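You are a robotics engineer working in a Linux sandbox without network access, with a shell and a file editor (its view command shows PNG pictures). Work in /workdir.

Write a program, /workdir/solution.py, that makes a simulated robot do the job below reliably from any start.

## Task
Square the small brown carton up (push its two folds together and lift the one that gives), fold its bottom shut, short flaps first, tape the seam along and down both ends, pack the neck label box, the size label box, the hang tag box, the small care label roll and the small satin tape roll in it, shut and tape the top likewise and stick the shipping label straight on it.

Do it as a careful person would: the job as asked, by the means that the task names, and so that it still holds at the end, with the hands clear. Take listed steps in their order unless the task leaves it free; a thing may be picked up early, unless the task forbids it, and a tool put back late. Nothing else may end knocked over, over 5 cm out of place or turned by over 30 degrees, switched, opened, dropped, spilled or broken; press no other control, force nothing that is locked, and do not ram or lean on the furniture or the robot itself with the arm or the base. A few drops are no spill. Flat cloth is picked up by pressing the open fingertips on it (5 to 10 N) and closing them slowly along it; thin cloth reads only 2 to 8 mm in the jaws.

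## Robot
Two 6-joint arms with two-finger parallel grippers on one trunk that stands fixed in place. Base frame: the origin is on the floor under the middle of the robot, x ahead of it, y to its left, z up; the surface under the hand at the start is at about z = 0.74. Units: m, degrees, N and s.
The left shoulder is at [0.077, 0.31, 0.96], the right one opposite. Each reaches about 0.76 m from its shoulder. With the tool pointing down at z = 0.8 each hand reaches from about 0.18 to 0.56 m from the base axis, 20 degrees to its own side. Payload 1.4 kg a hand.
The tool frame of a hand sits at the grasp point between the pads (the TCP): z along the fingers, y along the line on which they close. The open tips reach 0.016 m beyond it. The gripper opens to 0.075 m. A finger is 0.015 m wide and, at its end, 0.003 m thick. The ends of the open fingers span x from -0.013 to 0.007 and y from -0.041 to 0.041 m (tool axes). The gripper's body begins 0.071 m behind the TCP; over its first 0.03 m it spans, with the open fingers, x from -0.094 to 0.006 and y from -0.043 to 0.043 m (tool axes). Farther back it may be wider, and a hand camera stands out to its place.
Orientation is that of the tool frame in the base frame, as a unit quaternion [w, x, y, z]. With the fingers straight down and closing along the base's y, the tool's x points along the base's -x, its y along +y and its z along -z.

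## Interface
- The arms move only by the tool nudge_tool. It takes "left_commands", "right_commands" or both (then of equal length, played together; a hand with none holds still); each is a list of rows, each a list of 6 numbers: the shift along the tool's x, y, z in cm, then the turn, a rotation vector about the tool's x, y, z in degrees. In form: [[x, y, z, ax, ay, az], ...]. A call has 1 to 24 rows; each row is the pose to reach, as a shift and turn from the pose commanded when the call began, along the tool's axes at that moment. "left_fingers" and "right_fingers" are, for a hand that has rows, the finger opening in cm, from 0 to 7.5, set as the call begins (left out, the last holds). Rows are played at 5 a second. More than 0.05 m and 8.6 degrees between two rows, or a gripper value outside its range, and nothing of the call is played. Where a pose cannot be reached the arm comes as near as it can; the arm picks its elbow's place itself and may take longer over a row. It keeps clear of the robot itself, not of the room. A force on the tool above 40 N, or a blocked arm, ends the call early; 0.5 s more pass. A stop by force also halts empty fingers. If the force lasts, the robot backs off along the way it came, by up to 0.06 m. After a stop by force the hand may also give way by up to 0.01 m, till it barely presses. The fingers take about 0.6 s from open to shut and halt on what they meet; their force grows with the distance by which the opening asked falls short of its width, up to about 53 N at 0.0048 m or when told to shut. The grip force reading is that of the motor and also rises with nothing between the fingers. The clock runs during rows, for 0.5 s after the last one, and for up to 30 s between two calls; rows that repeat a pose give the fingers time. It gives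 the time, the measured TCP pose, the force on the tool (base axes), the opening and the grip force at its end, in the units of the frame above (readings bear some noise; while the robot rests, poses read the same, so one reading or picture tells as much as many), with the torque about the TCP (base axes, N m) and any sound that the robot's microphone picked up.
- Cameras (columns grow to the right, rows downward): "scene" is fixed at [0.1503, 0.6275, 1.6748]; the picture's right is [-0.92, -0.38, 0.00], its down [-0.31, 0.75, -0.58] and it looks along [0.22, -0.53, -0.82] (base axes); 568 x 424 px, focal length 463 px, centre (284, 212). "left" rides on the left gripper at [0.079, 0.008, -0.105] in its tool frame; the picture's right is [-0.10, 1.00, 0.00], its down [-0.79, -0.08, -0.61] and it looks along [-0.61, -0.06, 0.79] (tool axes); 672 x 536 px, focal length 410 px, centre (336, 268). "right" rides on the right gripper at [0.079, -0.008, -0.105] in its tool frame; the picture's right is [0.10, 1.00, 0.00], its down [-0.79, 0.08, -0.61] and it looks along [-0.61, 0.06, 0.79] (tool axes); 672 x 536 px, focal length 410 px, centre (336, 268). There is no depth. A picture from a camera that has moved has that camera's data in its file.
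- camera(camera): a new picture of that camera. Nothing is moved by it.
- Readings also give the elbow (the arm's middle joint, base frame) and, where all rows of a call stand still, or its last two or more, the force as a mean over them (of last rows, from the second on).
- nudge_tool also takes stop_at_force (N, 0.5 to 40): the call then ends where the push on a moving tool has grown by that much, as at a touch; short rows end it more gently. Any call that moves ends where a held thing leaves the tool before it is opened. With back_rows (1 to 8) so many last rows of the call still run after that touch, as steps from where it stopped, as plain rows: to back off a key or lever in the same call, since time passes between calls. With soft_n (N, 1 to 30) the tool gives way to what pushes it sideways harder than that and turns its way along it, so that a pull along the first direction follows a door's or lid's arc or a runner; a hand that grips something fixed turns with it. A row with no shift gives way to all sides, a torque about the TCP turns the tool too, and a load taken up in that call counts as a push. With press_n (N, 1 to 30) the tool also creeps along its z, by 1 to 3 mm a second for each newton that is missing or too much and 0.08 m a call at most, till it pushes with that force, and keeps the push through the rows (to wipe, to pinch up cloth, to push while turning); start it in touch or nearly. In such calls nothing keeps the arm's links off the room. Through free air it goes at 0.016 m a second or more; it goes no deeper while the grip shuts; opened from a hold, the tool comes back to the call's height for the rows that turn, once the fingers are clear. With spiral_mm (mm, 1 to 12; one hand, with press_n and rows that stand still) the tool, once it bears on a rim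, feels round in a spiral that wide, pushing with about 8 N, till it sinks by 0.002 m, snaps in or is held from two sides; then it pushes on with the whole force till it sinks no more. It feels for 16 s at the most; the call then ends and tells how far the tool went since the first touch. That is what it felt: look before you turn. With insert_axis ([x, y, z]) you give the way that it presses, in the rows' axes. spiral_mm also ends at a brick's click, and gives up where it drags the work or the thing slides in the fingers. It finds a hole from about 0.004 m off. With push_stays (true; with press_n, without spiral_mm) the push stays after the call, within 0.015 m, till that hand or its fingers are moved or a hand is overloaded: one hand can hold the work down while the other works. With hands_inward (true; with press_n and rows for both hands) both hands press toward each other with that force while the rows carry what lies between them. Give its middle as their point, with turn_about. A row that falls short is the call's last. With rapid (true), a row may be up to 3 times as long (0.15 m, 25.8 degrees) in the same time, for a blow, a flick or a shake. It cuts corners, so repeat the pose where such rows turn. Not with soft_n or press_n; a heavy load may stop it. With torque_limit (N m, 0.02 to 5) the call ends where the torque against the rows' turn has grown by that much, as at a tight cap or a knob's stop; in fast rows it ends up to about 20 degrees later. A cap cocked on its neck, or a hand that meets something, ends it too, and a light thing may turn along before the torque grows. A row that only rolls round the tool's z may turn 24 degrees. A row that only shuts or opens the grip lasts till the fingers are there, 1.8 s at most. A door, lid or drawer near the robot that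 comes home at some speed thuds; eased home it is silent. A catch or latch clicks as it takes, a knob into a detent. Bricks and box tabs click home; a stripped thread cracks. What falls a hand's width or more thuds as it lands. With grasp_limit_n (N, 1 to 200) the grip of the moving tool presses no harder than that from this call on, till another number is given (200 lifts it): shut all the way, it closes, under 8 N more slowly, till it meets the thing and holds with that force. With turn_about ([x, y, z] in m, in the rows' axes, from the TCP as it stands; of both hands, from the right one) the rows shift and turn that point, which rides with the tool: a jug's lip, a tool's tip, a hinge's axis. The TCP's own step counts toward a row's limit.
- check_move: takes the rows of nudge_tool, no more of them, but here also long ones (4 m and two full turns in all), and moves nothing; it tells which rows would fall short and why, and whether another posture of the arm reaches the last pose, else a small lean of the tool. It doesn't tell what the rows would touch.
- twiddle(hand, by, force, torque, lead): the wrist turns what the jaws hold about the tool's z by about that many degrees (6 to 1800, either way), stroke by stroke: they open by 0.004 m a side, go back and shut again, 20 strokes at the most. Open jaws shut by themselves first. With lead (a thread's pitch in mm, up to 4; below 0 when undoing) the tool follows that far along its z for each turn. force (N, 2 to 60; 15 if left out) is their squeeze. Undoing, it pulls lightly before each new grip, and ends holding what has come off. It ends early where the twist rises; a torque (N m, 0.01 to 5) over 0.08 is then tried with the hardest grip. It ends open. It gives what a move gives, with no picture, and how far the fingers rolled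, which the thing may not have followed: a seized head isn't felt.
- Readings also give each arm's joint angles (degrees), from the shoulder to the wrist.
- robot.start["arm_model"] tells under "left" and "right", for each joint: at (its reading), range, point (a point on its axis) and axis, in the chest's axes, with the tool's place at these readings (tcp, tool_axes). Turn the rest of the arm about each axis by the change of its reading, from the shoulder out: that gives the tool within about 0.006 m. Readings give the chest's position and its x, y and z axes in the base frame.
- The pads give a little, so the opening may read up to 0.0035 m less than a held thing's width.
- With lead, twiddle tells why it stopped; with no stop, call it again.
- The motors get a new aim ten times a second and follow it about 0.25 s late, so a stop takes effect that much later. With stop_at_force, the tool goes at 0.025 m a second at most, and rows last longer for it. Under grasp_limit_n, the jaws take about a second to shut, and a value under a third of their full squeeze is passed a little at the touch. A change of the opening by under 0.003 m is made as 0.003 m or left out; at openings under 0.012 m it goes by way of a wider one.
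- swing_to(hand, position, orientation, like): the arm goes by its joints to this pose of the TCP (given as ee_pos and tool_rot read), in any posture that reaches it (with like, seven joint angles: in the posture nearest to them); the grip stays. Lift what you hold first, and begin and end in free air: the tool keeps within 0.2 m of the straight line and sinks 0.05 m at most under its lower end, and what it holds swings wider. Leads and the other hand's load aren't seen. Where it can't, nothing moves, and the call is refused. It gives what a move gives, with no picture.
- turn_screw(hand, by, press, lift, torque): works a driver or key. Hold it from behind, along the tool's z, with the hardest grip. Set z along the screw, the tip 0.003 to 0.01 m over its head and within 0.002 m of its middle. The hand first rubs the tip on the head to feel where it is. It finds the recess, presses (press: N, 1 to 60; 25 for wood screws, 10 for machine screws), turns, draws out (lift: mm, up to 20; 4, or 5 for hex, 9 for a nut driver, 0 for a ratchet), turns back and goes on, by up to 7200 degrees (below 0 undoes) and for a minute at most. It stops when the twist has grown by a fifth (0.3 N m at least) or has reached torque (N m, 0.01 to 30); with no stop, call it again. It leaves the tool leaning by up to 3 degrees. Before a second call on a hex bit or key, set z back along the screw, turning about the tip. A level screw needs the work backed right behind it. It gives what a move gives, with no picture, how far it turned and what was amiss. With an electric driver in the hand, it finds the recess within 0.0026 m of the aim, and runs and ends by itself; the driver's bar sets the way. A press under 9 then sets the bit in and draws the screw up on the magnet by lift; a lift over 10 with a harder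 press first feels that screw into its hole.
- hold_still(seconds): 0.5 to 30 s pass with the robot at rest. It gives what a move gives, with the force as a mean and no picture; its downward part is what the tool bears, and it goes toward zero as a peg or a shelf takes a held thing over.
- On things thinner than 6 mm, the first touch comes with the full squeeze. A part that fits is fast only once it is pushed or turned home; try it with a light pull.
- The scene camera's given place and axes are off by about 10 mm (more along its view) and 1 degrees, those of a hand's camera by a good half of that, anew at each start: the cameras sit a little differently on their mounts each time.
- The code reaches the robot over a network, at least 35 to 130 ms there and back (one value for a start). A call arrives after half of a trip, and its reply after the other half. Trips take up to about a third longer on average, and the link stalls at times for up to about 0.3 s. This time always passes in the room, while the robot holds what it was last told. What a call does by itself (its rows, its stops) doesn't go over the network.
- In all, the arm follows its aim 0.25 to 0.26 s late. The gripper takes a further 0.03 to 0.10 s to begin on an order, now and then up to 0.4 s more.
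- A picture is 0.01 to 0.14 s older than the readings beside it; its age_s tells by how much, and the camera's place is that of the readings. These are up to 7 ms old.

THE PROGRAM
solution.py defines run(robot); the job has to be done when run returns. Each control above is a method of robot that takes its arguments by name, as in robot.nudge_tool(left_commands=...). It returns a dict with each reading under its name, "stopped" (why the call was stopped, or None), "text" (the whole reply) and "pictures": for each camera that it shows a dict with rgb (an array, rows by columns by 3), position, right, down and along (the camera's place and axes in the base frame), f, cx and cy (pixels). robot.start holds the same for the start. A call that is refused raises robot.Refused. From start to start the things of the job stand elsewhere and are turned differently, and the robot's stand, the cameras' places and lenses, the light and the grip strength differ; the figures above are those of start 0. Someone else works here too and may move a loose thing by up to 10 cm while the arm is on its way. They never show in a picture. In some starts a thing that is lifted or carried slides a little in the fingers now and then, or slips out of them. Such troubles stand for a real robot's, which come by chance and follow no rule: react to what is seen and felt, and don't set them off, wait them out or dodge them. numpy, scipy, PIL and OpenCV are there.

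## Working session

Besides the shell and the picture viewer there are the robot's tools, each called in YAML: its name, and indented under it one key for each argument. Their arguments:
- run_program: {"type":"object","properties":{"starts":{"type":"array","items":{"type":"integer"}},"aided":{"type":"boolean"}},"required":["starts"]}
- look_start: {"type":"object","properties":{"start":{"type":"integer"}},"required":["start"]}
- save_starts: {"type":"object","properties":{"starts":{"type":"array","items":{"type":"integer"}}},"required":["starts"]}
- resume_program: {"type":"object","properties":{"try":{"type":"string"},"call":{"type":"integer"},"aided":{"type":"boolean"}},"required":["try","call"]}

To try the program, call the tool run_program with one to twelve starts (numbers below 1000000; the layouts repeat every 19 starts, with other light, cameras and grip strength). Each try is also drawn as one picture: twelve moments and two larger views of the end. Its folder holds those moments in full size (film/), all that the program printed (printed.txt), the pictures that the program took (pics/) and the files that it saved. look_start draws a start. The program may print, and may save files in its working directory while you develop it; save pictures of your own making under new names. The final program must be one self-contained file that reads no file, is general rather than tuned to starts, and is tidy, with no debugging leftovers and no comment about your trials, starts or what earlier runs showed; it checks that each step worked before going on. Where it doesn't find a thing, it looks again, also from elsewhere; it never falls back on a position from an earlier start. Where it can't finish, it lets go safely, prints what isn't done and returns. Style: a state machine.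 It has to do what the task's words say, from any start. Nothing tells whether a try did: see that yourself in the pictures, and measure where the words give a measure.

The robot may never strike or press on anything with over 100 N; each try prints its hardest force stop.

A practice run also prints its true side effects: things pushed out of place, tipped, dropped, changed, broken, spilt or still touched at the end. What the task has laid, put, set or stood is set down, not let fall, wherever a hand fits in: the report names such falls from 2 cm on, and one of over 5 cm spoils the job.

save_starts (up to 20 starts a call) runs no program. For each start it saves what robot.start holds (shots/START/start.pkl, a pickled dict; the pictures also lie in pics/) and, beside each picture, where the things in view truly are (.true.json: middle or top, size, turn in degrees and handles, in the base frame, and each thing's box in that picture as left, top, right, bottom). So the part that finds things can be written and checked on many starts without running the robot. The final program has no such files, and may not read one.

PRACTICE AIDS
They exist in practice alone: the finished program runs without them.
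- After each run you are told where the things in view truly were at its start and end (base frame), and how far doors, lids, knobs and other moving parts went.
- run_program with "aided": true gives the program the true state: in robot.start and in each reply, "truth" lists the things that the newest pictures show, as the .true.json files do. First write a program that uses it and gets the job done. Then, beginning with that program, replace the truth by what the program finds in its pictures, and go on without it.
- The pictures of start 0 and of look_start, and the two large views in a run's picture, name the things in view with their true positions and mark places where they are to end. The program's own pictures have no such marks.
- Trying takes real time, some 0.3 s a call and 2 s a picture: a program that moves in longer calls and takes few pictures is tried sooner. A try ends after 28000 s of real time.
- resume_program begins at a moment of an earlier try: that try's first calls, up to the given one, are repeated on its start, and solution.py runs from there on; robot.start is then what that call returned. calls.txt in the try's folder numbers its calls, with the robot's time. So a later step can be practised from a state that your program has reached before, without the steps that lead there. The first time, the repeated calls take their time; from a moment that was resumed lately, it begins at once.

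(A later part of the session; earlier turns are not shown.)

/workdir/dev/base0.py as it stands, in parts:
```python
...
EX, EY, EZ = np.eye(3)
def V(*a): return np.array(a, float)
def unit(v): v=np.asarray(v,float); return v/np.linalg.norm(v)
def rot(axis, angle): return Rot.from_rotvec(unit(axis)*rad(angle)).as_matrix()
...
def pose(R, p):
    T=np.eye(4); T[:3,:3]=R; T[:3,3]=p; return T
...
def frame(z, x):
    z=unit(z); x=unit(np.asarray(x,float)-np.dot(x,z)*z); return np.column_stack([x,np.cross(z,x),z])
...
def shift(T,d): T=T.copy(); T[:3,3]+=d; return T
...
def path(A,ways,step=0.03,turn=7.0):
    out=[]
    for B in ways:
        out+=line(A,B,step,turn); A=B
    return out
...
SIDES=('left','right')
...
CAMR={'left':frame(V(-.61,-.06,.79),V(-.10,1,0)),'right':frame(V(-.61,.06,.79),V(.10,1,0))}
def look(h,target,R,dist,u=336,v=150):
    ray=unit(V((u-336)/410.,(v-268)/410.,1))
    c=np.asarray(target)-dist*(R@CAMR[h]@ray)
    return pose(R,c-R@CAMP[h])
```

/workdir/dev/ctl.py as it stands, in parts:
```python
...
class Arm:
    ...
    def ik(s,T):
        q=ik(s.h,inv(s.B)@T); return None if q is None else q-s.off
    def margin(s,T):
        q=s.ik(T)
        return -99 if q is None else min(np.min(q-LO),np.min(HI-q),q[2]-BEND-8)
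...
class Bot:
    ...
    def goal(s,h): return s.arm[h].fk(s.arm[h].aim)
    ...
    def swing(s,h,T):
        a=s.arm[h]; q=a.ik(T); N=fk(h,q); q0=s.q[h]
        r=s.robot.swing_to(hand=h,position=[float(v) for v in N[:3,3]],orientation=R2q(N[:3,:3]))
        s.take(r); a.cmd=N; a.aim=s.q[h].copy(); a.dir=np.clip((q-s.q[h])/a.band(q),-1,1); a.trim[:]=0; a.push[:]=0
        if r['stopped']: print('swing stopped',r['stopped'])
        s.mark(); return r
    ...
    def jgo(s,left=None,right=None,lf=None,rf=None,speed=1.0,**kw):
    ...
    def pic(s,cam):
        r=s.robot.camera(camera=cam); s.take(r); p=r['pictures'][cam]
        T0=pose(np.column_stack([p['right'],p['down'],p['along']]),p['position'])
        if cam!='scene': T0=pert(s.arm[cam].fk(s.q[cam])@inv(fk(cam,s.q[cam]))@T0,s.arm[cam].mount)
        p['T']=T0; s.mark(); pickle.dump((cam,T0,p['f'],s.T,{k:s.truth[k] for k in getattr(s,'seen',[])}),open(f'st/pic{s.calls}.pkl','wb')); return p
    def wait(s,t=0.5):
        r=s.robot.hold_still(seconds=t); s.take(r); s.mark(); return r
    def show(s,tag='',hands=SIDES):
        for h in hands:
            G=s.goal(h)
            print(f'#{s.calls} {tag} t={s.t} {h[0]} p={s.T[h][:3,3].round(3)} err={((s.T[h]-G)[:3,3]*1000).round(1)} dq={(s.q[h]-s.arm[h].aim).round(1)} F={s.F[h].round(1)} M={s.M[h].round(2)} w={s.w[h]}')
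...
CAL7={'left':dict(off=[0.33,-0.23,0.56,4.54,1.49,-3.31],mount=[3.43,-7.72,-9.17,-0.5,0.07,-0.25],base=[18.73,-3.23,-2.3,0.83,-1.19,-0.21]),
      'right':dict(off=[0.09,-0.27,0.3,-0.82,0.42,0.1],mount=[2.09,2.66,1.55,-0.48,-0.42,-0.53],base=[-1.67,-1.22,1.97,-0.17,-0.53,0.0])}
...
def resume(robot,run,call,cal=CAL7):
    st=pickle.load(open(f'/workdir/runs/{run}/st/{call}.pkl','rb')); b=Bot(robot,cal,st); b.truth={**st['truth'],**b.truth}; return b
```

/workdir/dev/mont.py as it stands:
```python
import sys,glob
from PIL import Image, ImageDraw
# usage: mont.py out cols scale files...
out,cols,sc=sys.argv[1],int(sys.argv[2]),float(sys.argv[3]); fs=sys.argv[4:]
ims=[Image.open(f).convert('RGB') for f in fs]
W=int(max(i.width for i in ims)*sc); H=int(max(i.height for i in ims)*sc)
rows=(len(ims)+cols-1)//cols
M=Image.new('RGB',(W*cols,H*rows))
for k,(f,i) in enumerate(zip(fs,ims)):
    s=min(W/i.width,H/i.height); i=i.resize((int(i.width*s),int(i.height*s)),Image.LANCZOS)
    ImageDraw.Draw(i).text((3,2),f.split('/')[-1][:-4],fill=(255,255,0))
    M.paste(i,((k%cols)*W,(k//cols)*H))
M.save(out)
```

resume_program:
  try: "009_start7"
  call: 24
  aided: true

```text
start 7: the program ran to its end; ended at 51 s after 9 calls; force stops 0; side effects: none; picture: runs/010_start7/film.png
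truly, at the start (base frame, m): small brown carton middle [0.335, -0.004, 0.742], turned -87.0 degrees; neck label box middle [0.322, 0.181, 0.757], turned -19.0 degrees; small brown carton inside top [0.29, -0.006, 0.818], turned -87.0 degrees; size label box middle [0.365, 0.431, 0.755], turned -167.0 degrees; hang tag box middle [0.584, 0.002, 0.758], turned -90.0 degrees; small care label roll middle [0.416, 0.265, 0.756], turned -94.0 degrees; small satin tape roll middle [0.654, 0.303, 0.756], turned -13.0 degrees; shipping label middle [0.667, -0.318, 0.815], turned -88.0 degrees; small brown carton front bottom flap middle [0.246, -0.008, 0.742], turned to 0.0 degrees (shut 90.0, open 0.0); small brown carton left bottom flap middle [0.248, 0.027, 0.748], turned to 0.0 degrees (shut 90.0, open 0.0); small brown carton left wall middle [0.333, 0.032, 0.748], turned to 2.0 degrees (shut 90.0, open 0.0); small brown carton back bottom flap middle [0.254, -0.158, 0.751], turned to 0.0 degrees (shut 90.0, open 0.0); small brown carton back wall middle [0.343, -0.153, 0.751], turned to 178.0 degrees (shut 90.0, open 0.0); small brown carton left top flap middle [0.418, 0.036, 0.748], turned to 0.0 degrees (shut 90.0, open 0.0); small brown carton front top flap middle [0.423, 0.001, 0.742], turned to 0.0 degrees (shut 90.0, open 0.0); small brown carton back top flap middle [0.431, -0.148, 0.751], turned to 0.0 degrees (shut 90.0, open 0.0)
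truly, at the end (base frame, m): small brown carton middle [0.336, -0.009, 0.742], turned -87.0 degrees; neck label box middle [0.321, 0.183, 0.757], turned -18.0 degrees; small brown carton inside top [0.291, -0.012, 0.818], turned -87.0 degrees; size label box middle [0.365, 0.431, 0.755], turned -167.0 degrees; hang tag box middle [0.584, 0.002, 0.758], turned -90.0 degrees; small care label roll middle [0.416, 0.265, 0.756], turned -94.0 degrees; small satin tape roll middle [0.654, 0.303, 0.756], turned -13.0 degrees; shipping label middle [0.667, -0.318, 0.815], turned -88.0 degrees; small brown carton left wall middle [0.333, 0.035, 0.78], turned to 27.7 degrees (shut 90.0, open 0.0); small brown carton right wall middle [0.345, -0.186, 0.777], turned to 27.7 degrees (shut 90.0, open 0.0); small brown carton left top flap middle [0.418, 0.039, 0.779], turned to 1.5 degrees (shut 90.0, open 0.0); small brown carton left bottom flap middle [0.248, 0.031, 0.78], turned to 0.0 degrees (shut 90.0, open 0.0); small brown carton back wall middle [0.343, -0.142, 0.815], turned to 152.3 degrees (shut 90.0, open 0.0); small brown carton right bottom flap middle [0.26, -0.191, 0.777], turned to -0.0 degrees (shut 90.0, open 0.0); small brown carton right top flap middle [0.43, -0.182, 0.777], turned to -0.0 degrees (shut 90.0, open 0.0); small brown carton back bottom flap middle [0.254, -0.146, 0.815], turned to 0.0 degrees (shut 90.0, open 0.0)
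truly, parts that move: small brown carton front bottom flap turns from 90 (shut) to 0 (open) degrees: 0 at the start, 0 to 0 on the way, 0 at the end; small brown carton left bottom flap turns from 90 (shut) to 0 (open) degrees: 0 at the start, 0 to 0 on the way, 0 at the end; small brown carton left wall turns from 90 (shut) to 0 (open) degrees: 2 at the start, 2 to 78.3 on the way, 27.7 at the end; small brown carton back bottom flap turns from 90 (shut) to 0 (open) degrees: 0 at the start, 0 to 0 on the way, 0 at the end; small brown carton back wall turns from 90 (shut) to 0 (open) degrees: 178 at the start, 101.7 to 178 on the way, 152.3 at the end; small brown carton left top flap turns from 90 (shut) to 0 (open) degrees: 0 at the start, 0 to 2.7 on the way, 1.5 at the end; small brown carton front top flap turns from 90 (shut) to 0 (open) degrees: 0 at the start, 0 to 0.1 on the way, 0 at the end; small brown carton back top flap turns from 90 (shut) to 0 (open) degrees: 0 at the start, 0 to 0 on the way, 0 at the end
[ 0.5 -0.2 -0.1 -0.6 -0.5  0.9] F=[-6.1  9.4  4.1] M=[-0.03 -0.05 -0.04] w=0.0
#25 th12 t=34.8 r p=[ 0.344 -0.276  0.784] err=[-1.3 -0.3 -1.4] dq=[ 0.3  0.4 -0.   0.1  0.5  0.2] F=[-1.1 -6.1 -4.8] M=[-0.23 -0.17 -0.02] w=0.0
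#25  t=34.8 ([0.335, -0.016, 0.743], -86.0, 1) bb=0.0 bt=0.0 bw=170.4 fb=0.0 ft=0.1 lb=0.0 lt=0.0 lw=9.6
#26 th25 t=36.4 l p=[0.326 0.097 0.758] err=[ 0.3 -4.4  1.8] dq=[ 0.5 -0.2 -0.1 -0.2 -0.2  0.7] F=[-5.5  5.3  4.2] M=[-0.01  0.01 -0.06] w=0.0
#26 th25 t=36.4 r p=[ 0.346 -0.273  0.814] err=[ 0.4 -7.  -1.3] dq=[-0.3  0.3  0.  -0.1  1.8 -0.4] F=[-0.8 -2.4 -4.6] M=[-0.14 -0.1  -0.04] w=0.0
#26  t=36.4 ([0.336, -0.015, 0.754], -86.0, 7) bb=0.0 bt=0.0 bw=172.9 fb=0.0 ft=0.0 lb=0.0 lt=0.0 lw=7.1
#27 th50 t=38.8 l p=[0.326 0.099 0.758] err=[ 0.5 -2.5  1.8] dq=[ 0.4 -0.2 -0.2  0.2  0.2  0.6] F=[-4.4  3.8  4.6] M=[-0.08  0.01 -0.03] w=0.0
#27 th50 t=38.8 r p=[ 0.343 -0.259  0.861] err=[  0.3 -30.9  -1.2] dq=[-1.3 -0.1  0.3  0.8  7.6 -2. ] F=[-0.2 -9.3 -2.1] M=[-0.3  -0.15  0.1 ] w=0.0
#27  t=38.8 ([0.335, -0.012, 0.769], -86.0, 14) bb=0.0 bt=0.0 bw=172.9 fb=0.0 ft=0.0 lb=0.0 lt=0.0 lw=7.1
#28 th90 t=42.2 l p=[0.327 0.105 0.758] err=[1.6 3.8 1.8] dq=[-0.1 -0.1 -0.7  1.6  1.3  0.1] F=[-1.6  5.7  5.6] M=[-0.65 -0.11  0.08] w=0.0
#28 th90 t=42.2 r p=[ 0.335 -0.159  0.894] err=[ -3.5 -21.5   0.8] dq=[-1.4 -0.7  0.1  3.   3.7 -1.6] F=[ -4.8 -10.7   3.8] M=[ 0.   -0.17  0.08] w=0.0
#28  t=42.2 ([0.335, -0.012, 0.742], -87.0, 0) bb=0.0 bt=0.0 bw=101.7 fb=0.0 ft=0.0 lb=0.0 lt=2.7 lw=78.3
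#29  t=42.2 ([0.335, -0.012, 0.742], -87.0, 0) bb=0.0 bw=101.7 fb=0.0 ft=0.0 lb=0.0 lt=2.7 lw=78.3 rb=-0.0
#30  t=45.1 l p=[0.327 0.105 0.758] err=[1.6 3.8 1.8] dq=[-0.1 -0.1 -0.7  1.6  1.3  0.1] F=[-1.6  3.9  5.3] M=[ 0.03 -0.04  0.01] w=0.0
#30  t=45.1 r p=[ 0.339 -0.211  0.874] err=[-2.6 -2.9 -1.4] dq=[-0.2  0.2  0.2  0.5  0.5  0. ] F=[-1.3  0.9  3.5] M=[ 0.06  0.11 -0.1 ] w=0.0
#30  t=45.1 ([0.336, -0.01, 0.743], -87.0, 1) bb=0.0 bw=123.9 fb=0.0 ft=0.0 lb=0.0 lt=1.5 lw=56.1 rb=-0.0
#31  t=47.7 l p=[0.327 0.105 0.758] err=[1.6 3.8 1.8] dq=[-0.1 -0.1 -0.7  1.6  1.3  0.1] F=[-1.3  4.3  6.6] M=[-0.02 -0.03 -0.01] w=0.0
#31  t=47.7 r p=[ 0.342 -0.258  0.831] err=[-3.  -1.5 -1.4] dq=[-0.2  0.3  0.2  0.4 -0.  -0.5] F=[0.5 2.1 3. ] M=[ 0.07  0.12 -0.07] w=0.0
#31  t=47.7 ([0.336, -0.009, 0.742], -87.0, 0) bb=0.0 bw=152.3 fb=0.0 ft=0.0 lb=0.0 lt=1.5 lw=27.7 rb=-0.0
#33  t=51.3 ([0.336, -0.009, 0.742], -87.0, 0) bb=0.0 bw=152.3 fb=0.0 ft=0.0 lb=0.0 lt=1.5 lw=27.7 rb=-0.0
```

```bash
cd /workdir
cat >> dev/ctl.py <<'EOF'
def view(b,h,target,direction,dist,v=130,near=None,mm=5):
    """reachable tool pose whose camera sees target at row v from the given direction"""
    a=b.arm[h]; best=None; d=unit(direction); q0=a.aim if near is None else near
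    for vv in (v,v-50,v+50):
      ray=CAMR[h]@unit(V(0,(vv-268)/410.,1)); F=frame(ray,EX)
      for spin in range(0,360,10):
        R=rot(d,spin)@frame(d,V(.3,.2,1))@F.T; T=look(h,target,R,dist,v=vv)
        m=a.margin(T)
        if m<mm or T[2,3]<.83: continue
        c=np.abs(a.ik(T)-q0).max()-2*min(m,20)+abs(vv-v)*.5
        if best is None or c<best[0]: best=(c,T)
    return None if best is None else best[1]
EOF
cat > solution.py <<'EOF'
import sys; sys.path.insert(0,'/workdir/dev')
from ctl import *
def run(robot):
    b=Bot(robot,CAL7)
    for h in SIDES: b.swing(h,shift(b.T[h],V(0,0,.005)))
    G=pose(rot(EZ,11),V(.435,-.449,.769)); P=lambda x,y,z:(G@V(x,y,z,1))[:3]
    for t,d,dist in ((P(0,0,0),V(.1,0,-1),.33),(P(.11,-.02,0),V(.1,0,-1),.24),(P(.11,-.02,0),V(.3,-.7,-1),.22),(P(.11,-.02,0),V(.4,.7,-1),.22),(P(.11,-.02,0),V(.25,.3,-1),.22),(P(-.07,0,0),V(.2,-.7,-1),.25),(P(-.07,0,0),V(.2,.7,-1),.25)):
        T=view(b,'right',t,d,dist)
        if T is None: print('none',d); continue
        b.jgo(right=shift(b.goal('right'),V(-.02,0,.02)) if b.arm['right'].margin(shift(b.goal('right'),V(-.02,0,.02)))>0 else T)
        b.jgo(right=T); b.wait(); b.pic('right'); b.show('',['right'])
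    print(b.truth['red tape gun'])
EOF
```

```text
(no output)
```

run_program:
  starts: [7]
  aided: true

```text
start 7: the program ran to its end; ended at 39 s after 31 calls; force stops 0; side effects: none; picture: runs/011_start7/film.png
truly, at the start (base frame, m): small brown carton middle [0.335, -0.004, 0.742], turned -87.0 degrees; neck label box middle [0.322, 0.181, 0.757], turned -19.0 degrees; small brown carton inside top [0.29, -0.006, 0.818], turned -87.0 degrees; size label box middle [0.365, 0.431, 0.755], turned -167.0 degrees; hang tag box middle [0.584, 0.002, 0.758], turned -90.0 degrees; small care label roll middle [0.416, 0.265, 0.756], turned -94.0 degrees; small satin tape roll middle [0.654, 0.303, 0.756], turned -13.0 degrees; shipping label middle [0.667, -0.318, 0.815], turned -88.0 degrees; small brown carton front bottom flap middle [0.246, -0.008, 0.742], turned to 0.0 degrees (shut 90.0, open 0.0); small brown carton left bottom flap middle [0.248, 0.027, 0.748], turned to 0.0 degrees (shut 90.0, open 0.0); small brown carton left wall middle [0.333, 0.032, 0.748], turned to 2.0 degrees (shut 90.0, open 0.0); small brown carton back bottom flap middle [0.254, -0.158, 0.751], turned to 0.0 degrees (shut 90.0, open 0.0); small brown carton back wall middle [0.343, -0.153, 0.751], turned to 178.0 degrees (shut 90.0, open 0.0); small brown carton left top flap middle [0.418, 0.036, 0.748], turned to 0.0 degrees (shut 90.0, open 0.0); small brown carton front top flap middle [0.423, 0.001, 0.742], turned to 0.0 degrees (shut 90.0, open 0.0); small brown carton back top flap middle [0.431, -0.148, 0.751], turned to 0.0 degrees (shut 90.0, open 0.0)
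truly, at the end (base frame, m): small brown carton middle [0.335, -0.004, 0.742], turned -87.0 degrees; neck label box middle [0.322, 0.181, 0.757], turned -19.0 degrees; small brown carton inside top [0.29, -0.006, 0.818], turned -87.0 degrees; size label box middle [0.365, 0.431, 0.755], turned -167.0 degrees; hang tag box middle [0.584, 0.002, 0.758], turned -90.0 degrees; small care label roll middle [0.416, 0.265, 0.756], turned -94.0 degrees; small satin tape roll middle [0.654, 0.303, 0.756], turned -13.0 degrees; shipping label middle [0.667, -0.318, 0.815], turned -88.0 degrees; red tape gun middle [0.435, -0.449, 0.769], turned 11.0 degrees; small brown carton left wall middle [0.333, 0.032, 0.748], turned to 2.0 degrees (shut 90.0, open 0.0); small brown carton left top flap middle [0.418, 0.036, 0.748], turned to 0.0 degrees (shut 90.0, open 0.0); small brown carton left bottom flap middle [0.248, 0.027, 0.748], turned to 0.0 degrees (shut 90.0, open 0.0); small brown carton front top flap middle [0.423, 0.001, 0.742], turned to 0.0 degrees (shut 90.0, open 0.0); small brown carton front bottom flap middle [0.246, -0.008, 0.742], turned to 0.0 degrees (shut 90.0, open 0.0); small brown carton right wall middle [0.345, -0.189, 0.744], turned to 2.0 degrees (shut 90.0, open 0.0); small brown carton right top flap middle [0.429, -0.184, 0.744], turned to -0.0 degrees (shut 90.0, open 0.0)
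truly, parts that move: small brown carton front bottom flap turns from 90 (shut) to 0 (open) degrees: 0 at the start, 0 to 0 on the way, 0 at the end; small brown carton left bottom flap turns from 90 (shut) to 0 (open) degrees: 0 at the start, 0 to 0 on the way, 0 at the end; small brown carton left wall turns from 90 (shut) to 0 (open) degrees: 2 at the start, 2 to 2 on the way, 2 at the end; small brown carton back bottom flap turns from 90 (shut) to 0 (open) degrees: 0 at the start, 0 to 0 on the way, 0 at the end; small brown carton back wall turns from 90 (shut) to 0 (open) degrees: 178 at the start, 178 to 178 on the way, 178 at the end; small brown carton left top flap turns from 90 (shut) to 0 (open) degrees: 0 at the start, 0 to 0 on the way, 0 at the end; small brown carton front top flap turns from 90 (shut) to 0 (open) degrees: 0 at the start, 0 to 0 on the way, 0 at the end; small brown carton back top flap turns from 90 (shut) to 0 (open) degrees: 0 at the start, 0 to 0 on the way, 0 at the end
#6  t=8.5 r p=[ 0.382 -0.475  0.967] err=[-2.9  1.4 -3.3] dq=[-0.1 -0.3  1.  -0.3  0.2  0.1] F=[ 4.6 -4.8  1.4] M=[-0.05  0.15  0.05] w=0.075
#10  t=12.4 r p=[ 0.512 -0.477  0.878] err=[ 0.6  2.6 -2.5] dq=[ 0.3  0.3  0.1  0.  -0.1  0.4] F=[-8.9  5.4  0.1] M=[ 0.13 -0.03  0.07] w=0.075
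#14  t=16.9 r p=[ 0.508 -0.425  0.859] err=[-1.7  2.9 -3.7] dq=[ 0.3  0.4 -0.   0.5  0.2 -0.1] F=[ 8.6 -3.  -0.9] M=[0.14 0.1  0.  ] w=0.075
#19  t=25.2 r p=[ 0.524 -0.468  0.866] err=[ 0.9 -0.1 -1.6] dq=[ 0.1  0.2 -0.  -0.3  0.1  0. ] F=[-11.6   6.4  -1.4] M=[-0.15 -0.01 -0.06] w=0.075
#23  t=29.0 r p=[ 0.523 -0.432  0.865] err=[-1.5  3.4 -3.7] dq=[ 0.4  0.3  0.2  0.2  0.  -0.2] F=[10.5 -2.3 -0.2] M=[ 0.13  0.08 -0.03] w=0.075
#27  t=33.8 r p=[ 0.355 -0.361  0.846] err=[-2.3 -1.7 -3.4] dq=[-0.3  0.3  0.4 -0.5 -0.4 -0.3] F=[ 1.2 -0.6  2.6] M=[0.09 0.16 0.01] w=0.075
#31  t=39.2 r p=[ 0.362 -0.505  0.895] err=[ 0.7 -1.6  1.3] dq=[-0.2  0.  -0.3  0.1 -0.2 -0.2] F=[-0.9  1.3 -3.5] M=[-0.13  0.01 -0.05] w=0.075
{'name': 'red tape gun', 'centre': [0.435, -0.449, 0.769], 'size': [0.307, 0.125, 0.058], 'yaw': 11.0, 'tilt': 0, 'foot_top_z': [0.74, 0.798], 'handles': [[0.347, -0.484, 0.769]]}
```

```bash
cd /workdir; R=$(ls -d runs/* | tail -1); ls $R/st/pic*; python3 dev/mont.py tmp/a.png 3 0.85 $(ls $R/pics/*right.png | grep -v 000_)
```

```text
runs/011_start7/st/pic10.pkl
runs/011_start7/st/pic14.pkl
runs/011_start7/st/pic19.pkl
runs/011_start7/st/pic23.pkl
runs/011_start7/st/pic27.pkl
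runs/011_start7/st/pic31.pkl
runs/011_start7/st/pic6.pkl
```

View /workdir/tmp/a.png

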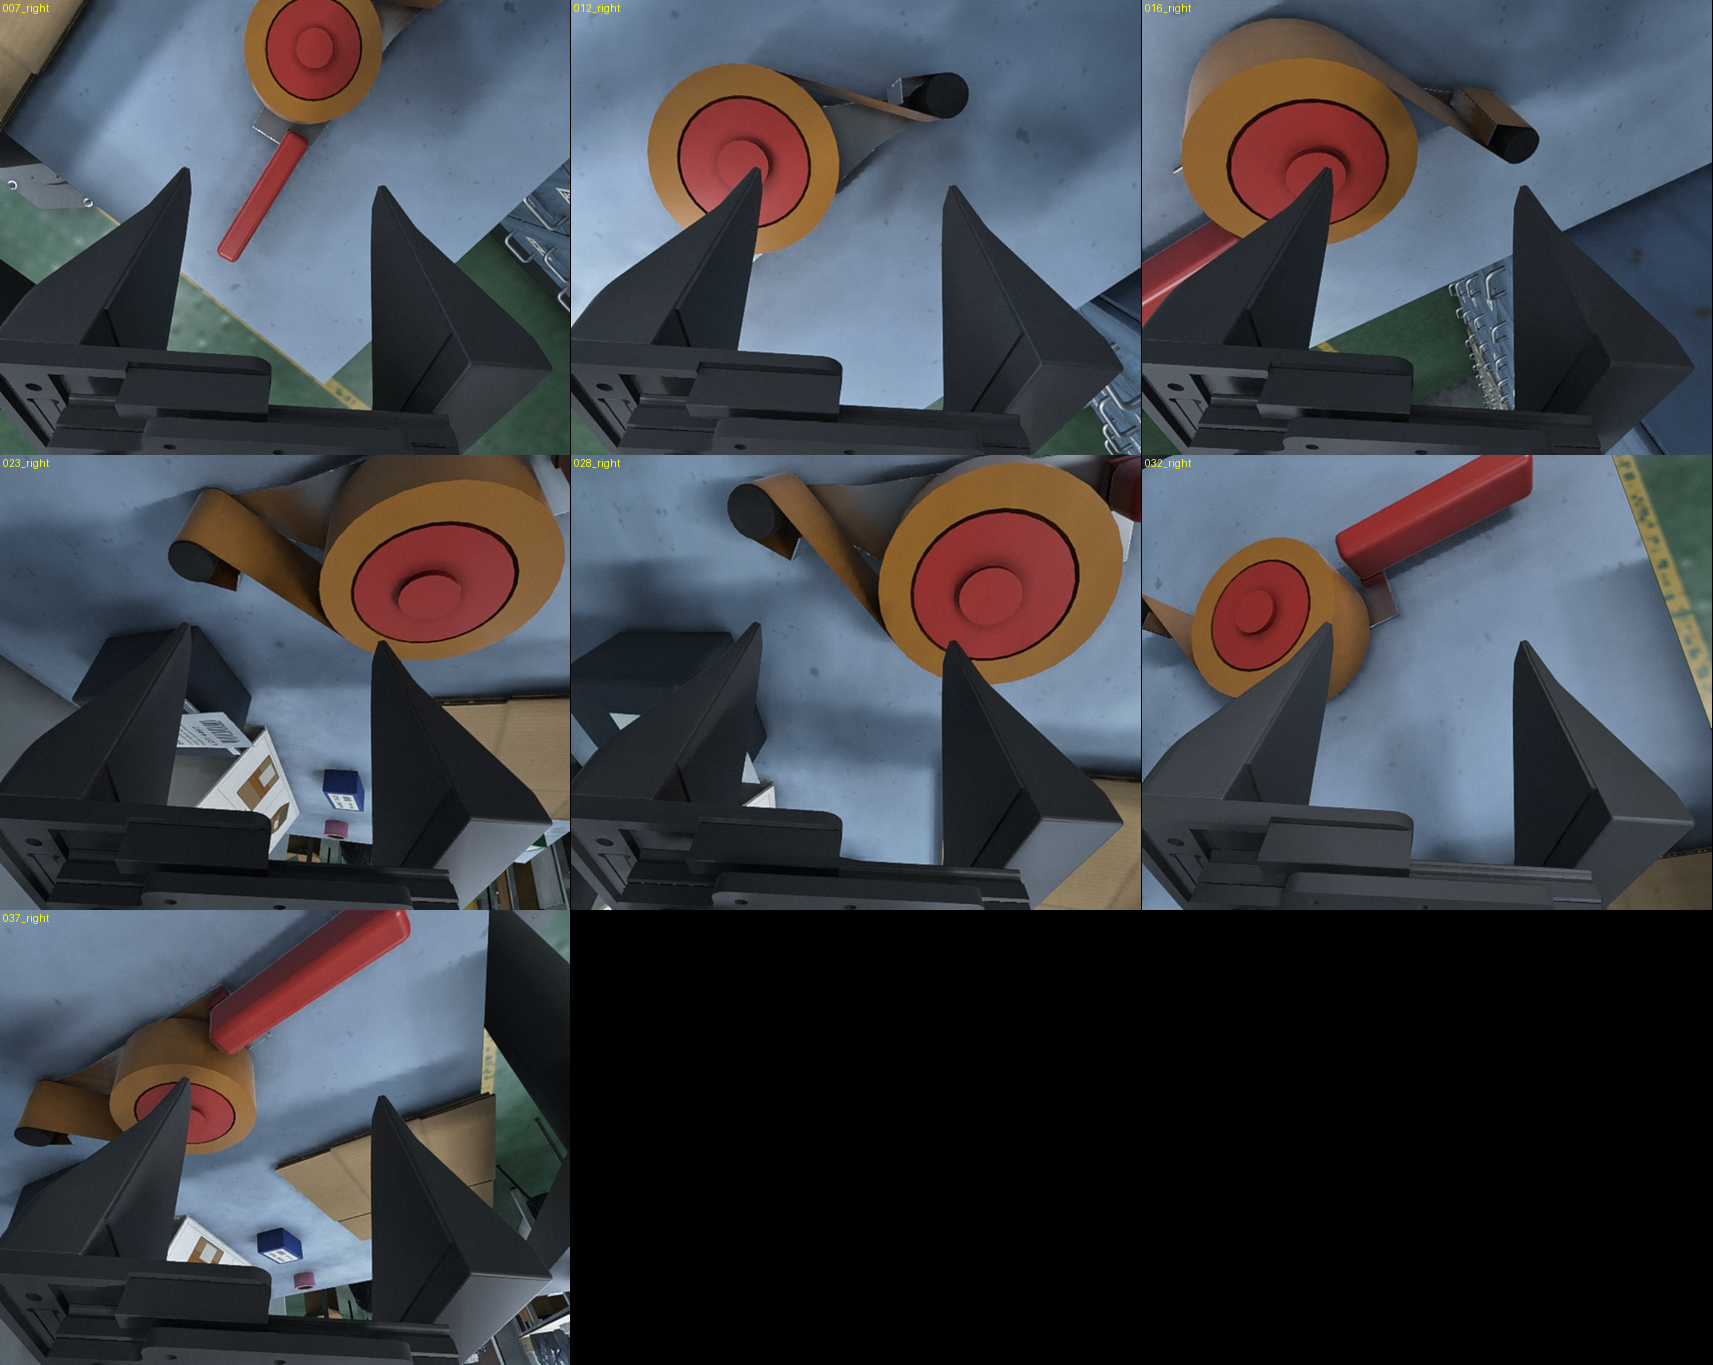

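```bash
cd /workdir; ls; ls dev runs
```

```text
dev
pics
runs
shots
solution.py
start0
tmp
dev:
__pycache__
base0.py
calfit.py
calfit2.py
calfit3.py
ctl.py
fitfric.py
mont.py
ov.py

runs:
002_start0
003_start0
004_start11
005_start7
005_start9
006_start7
007_start7
008_start7
009_start7
010_start7
011_start7
```

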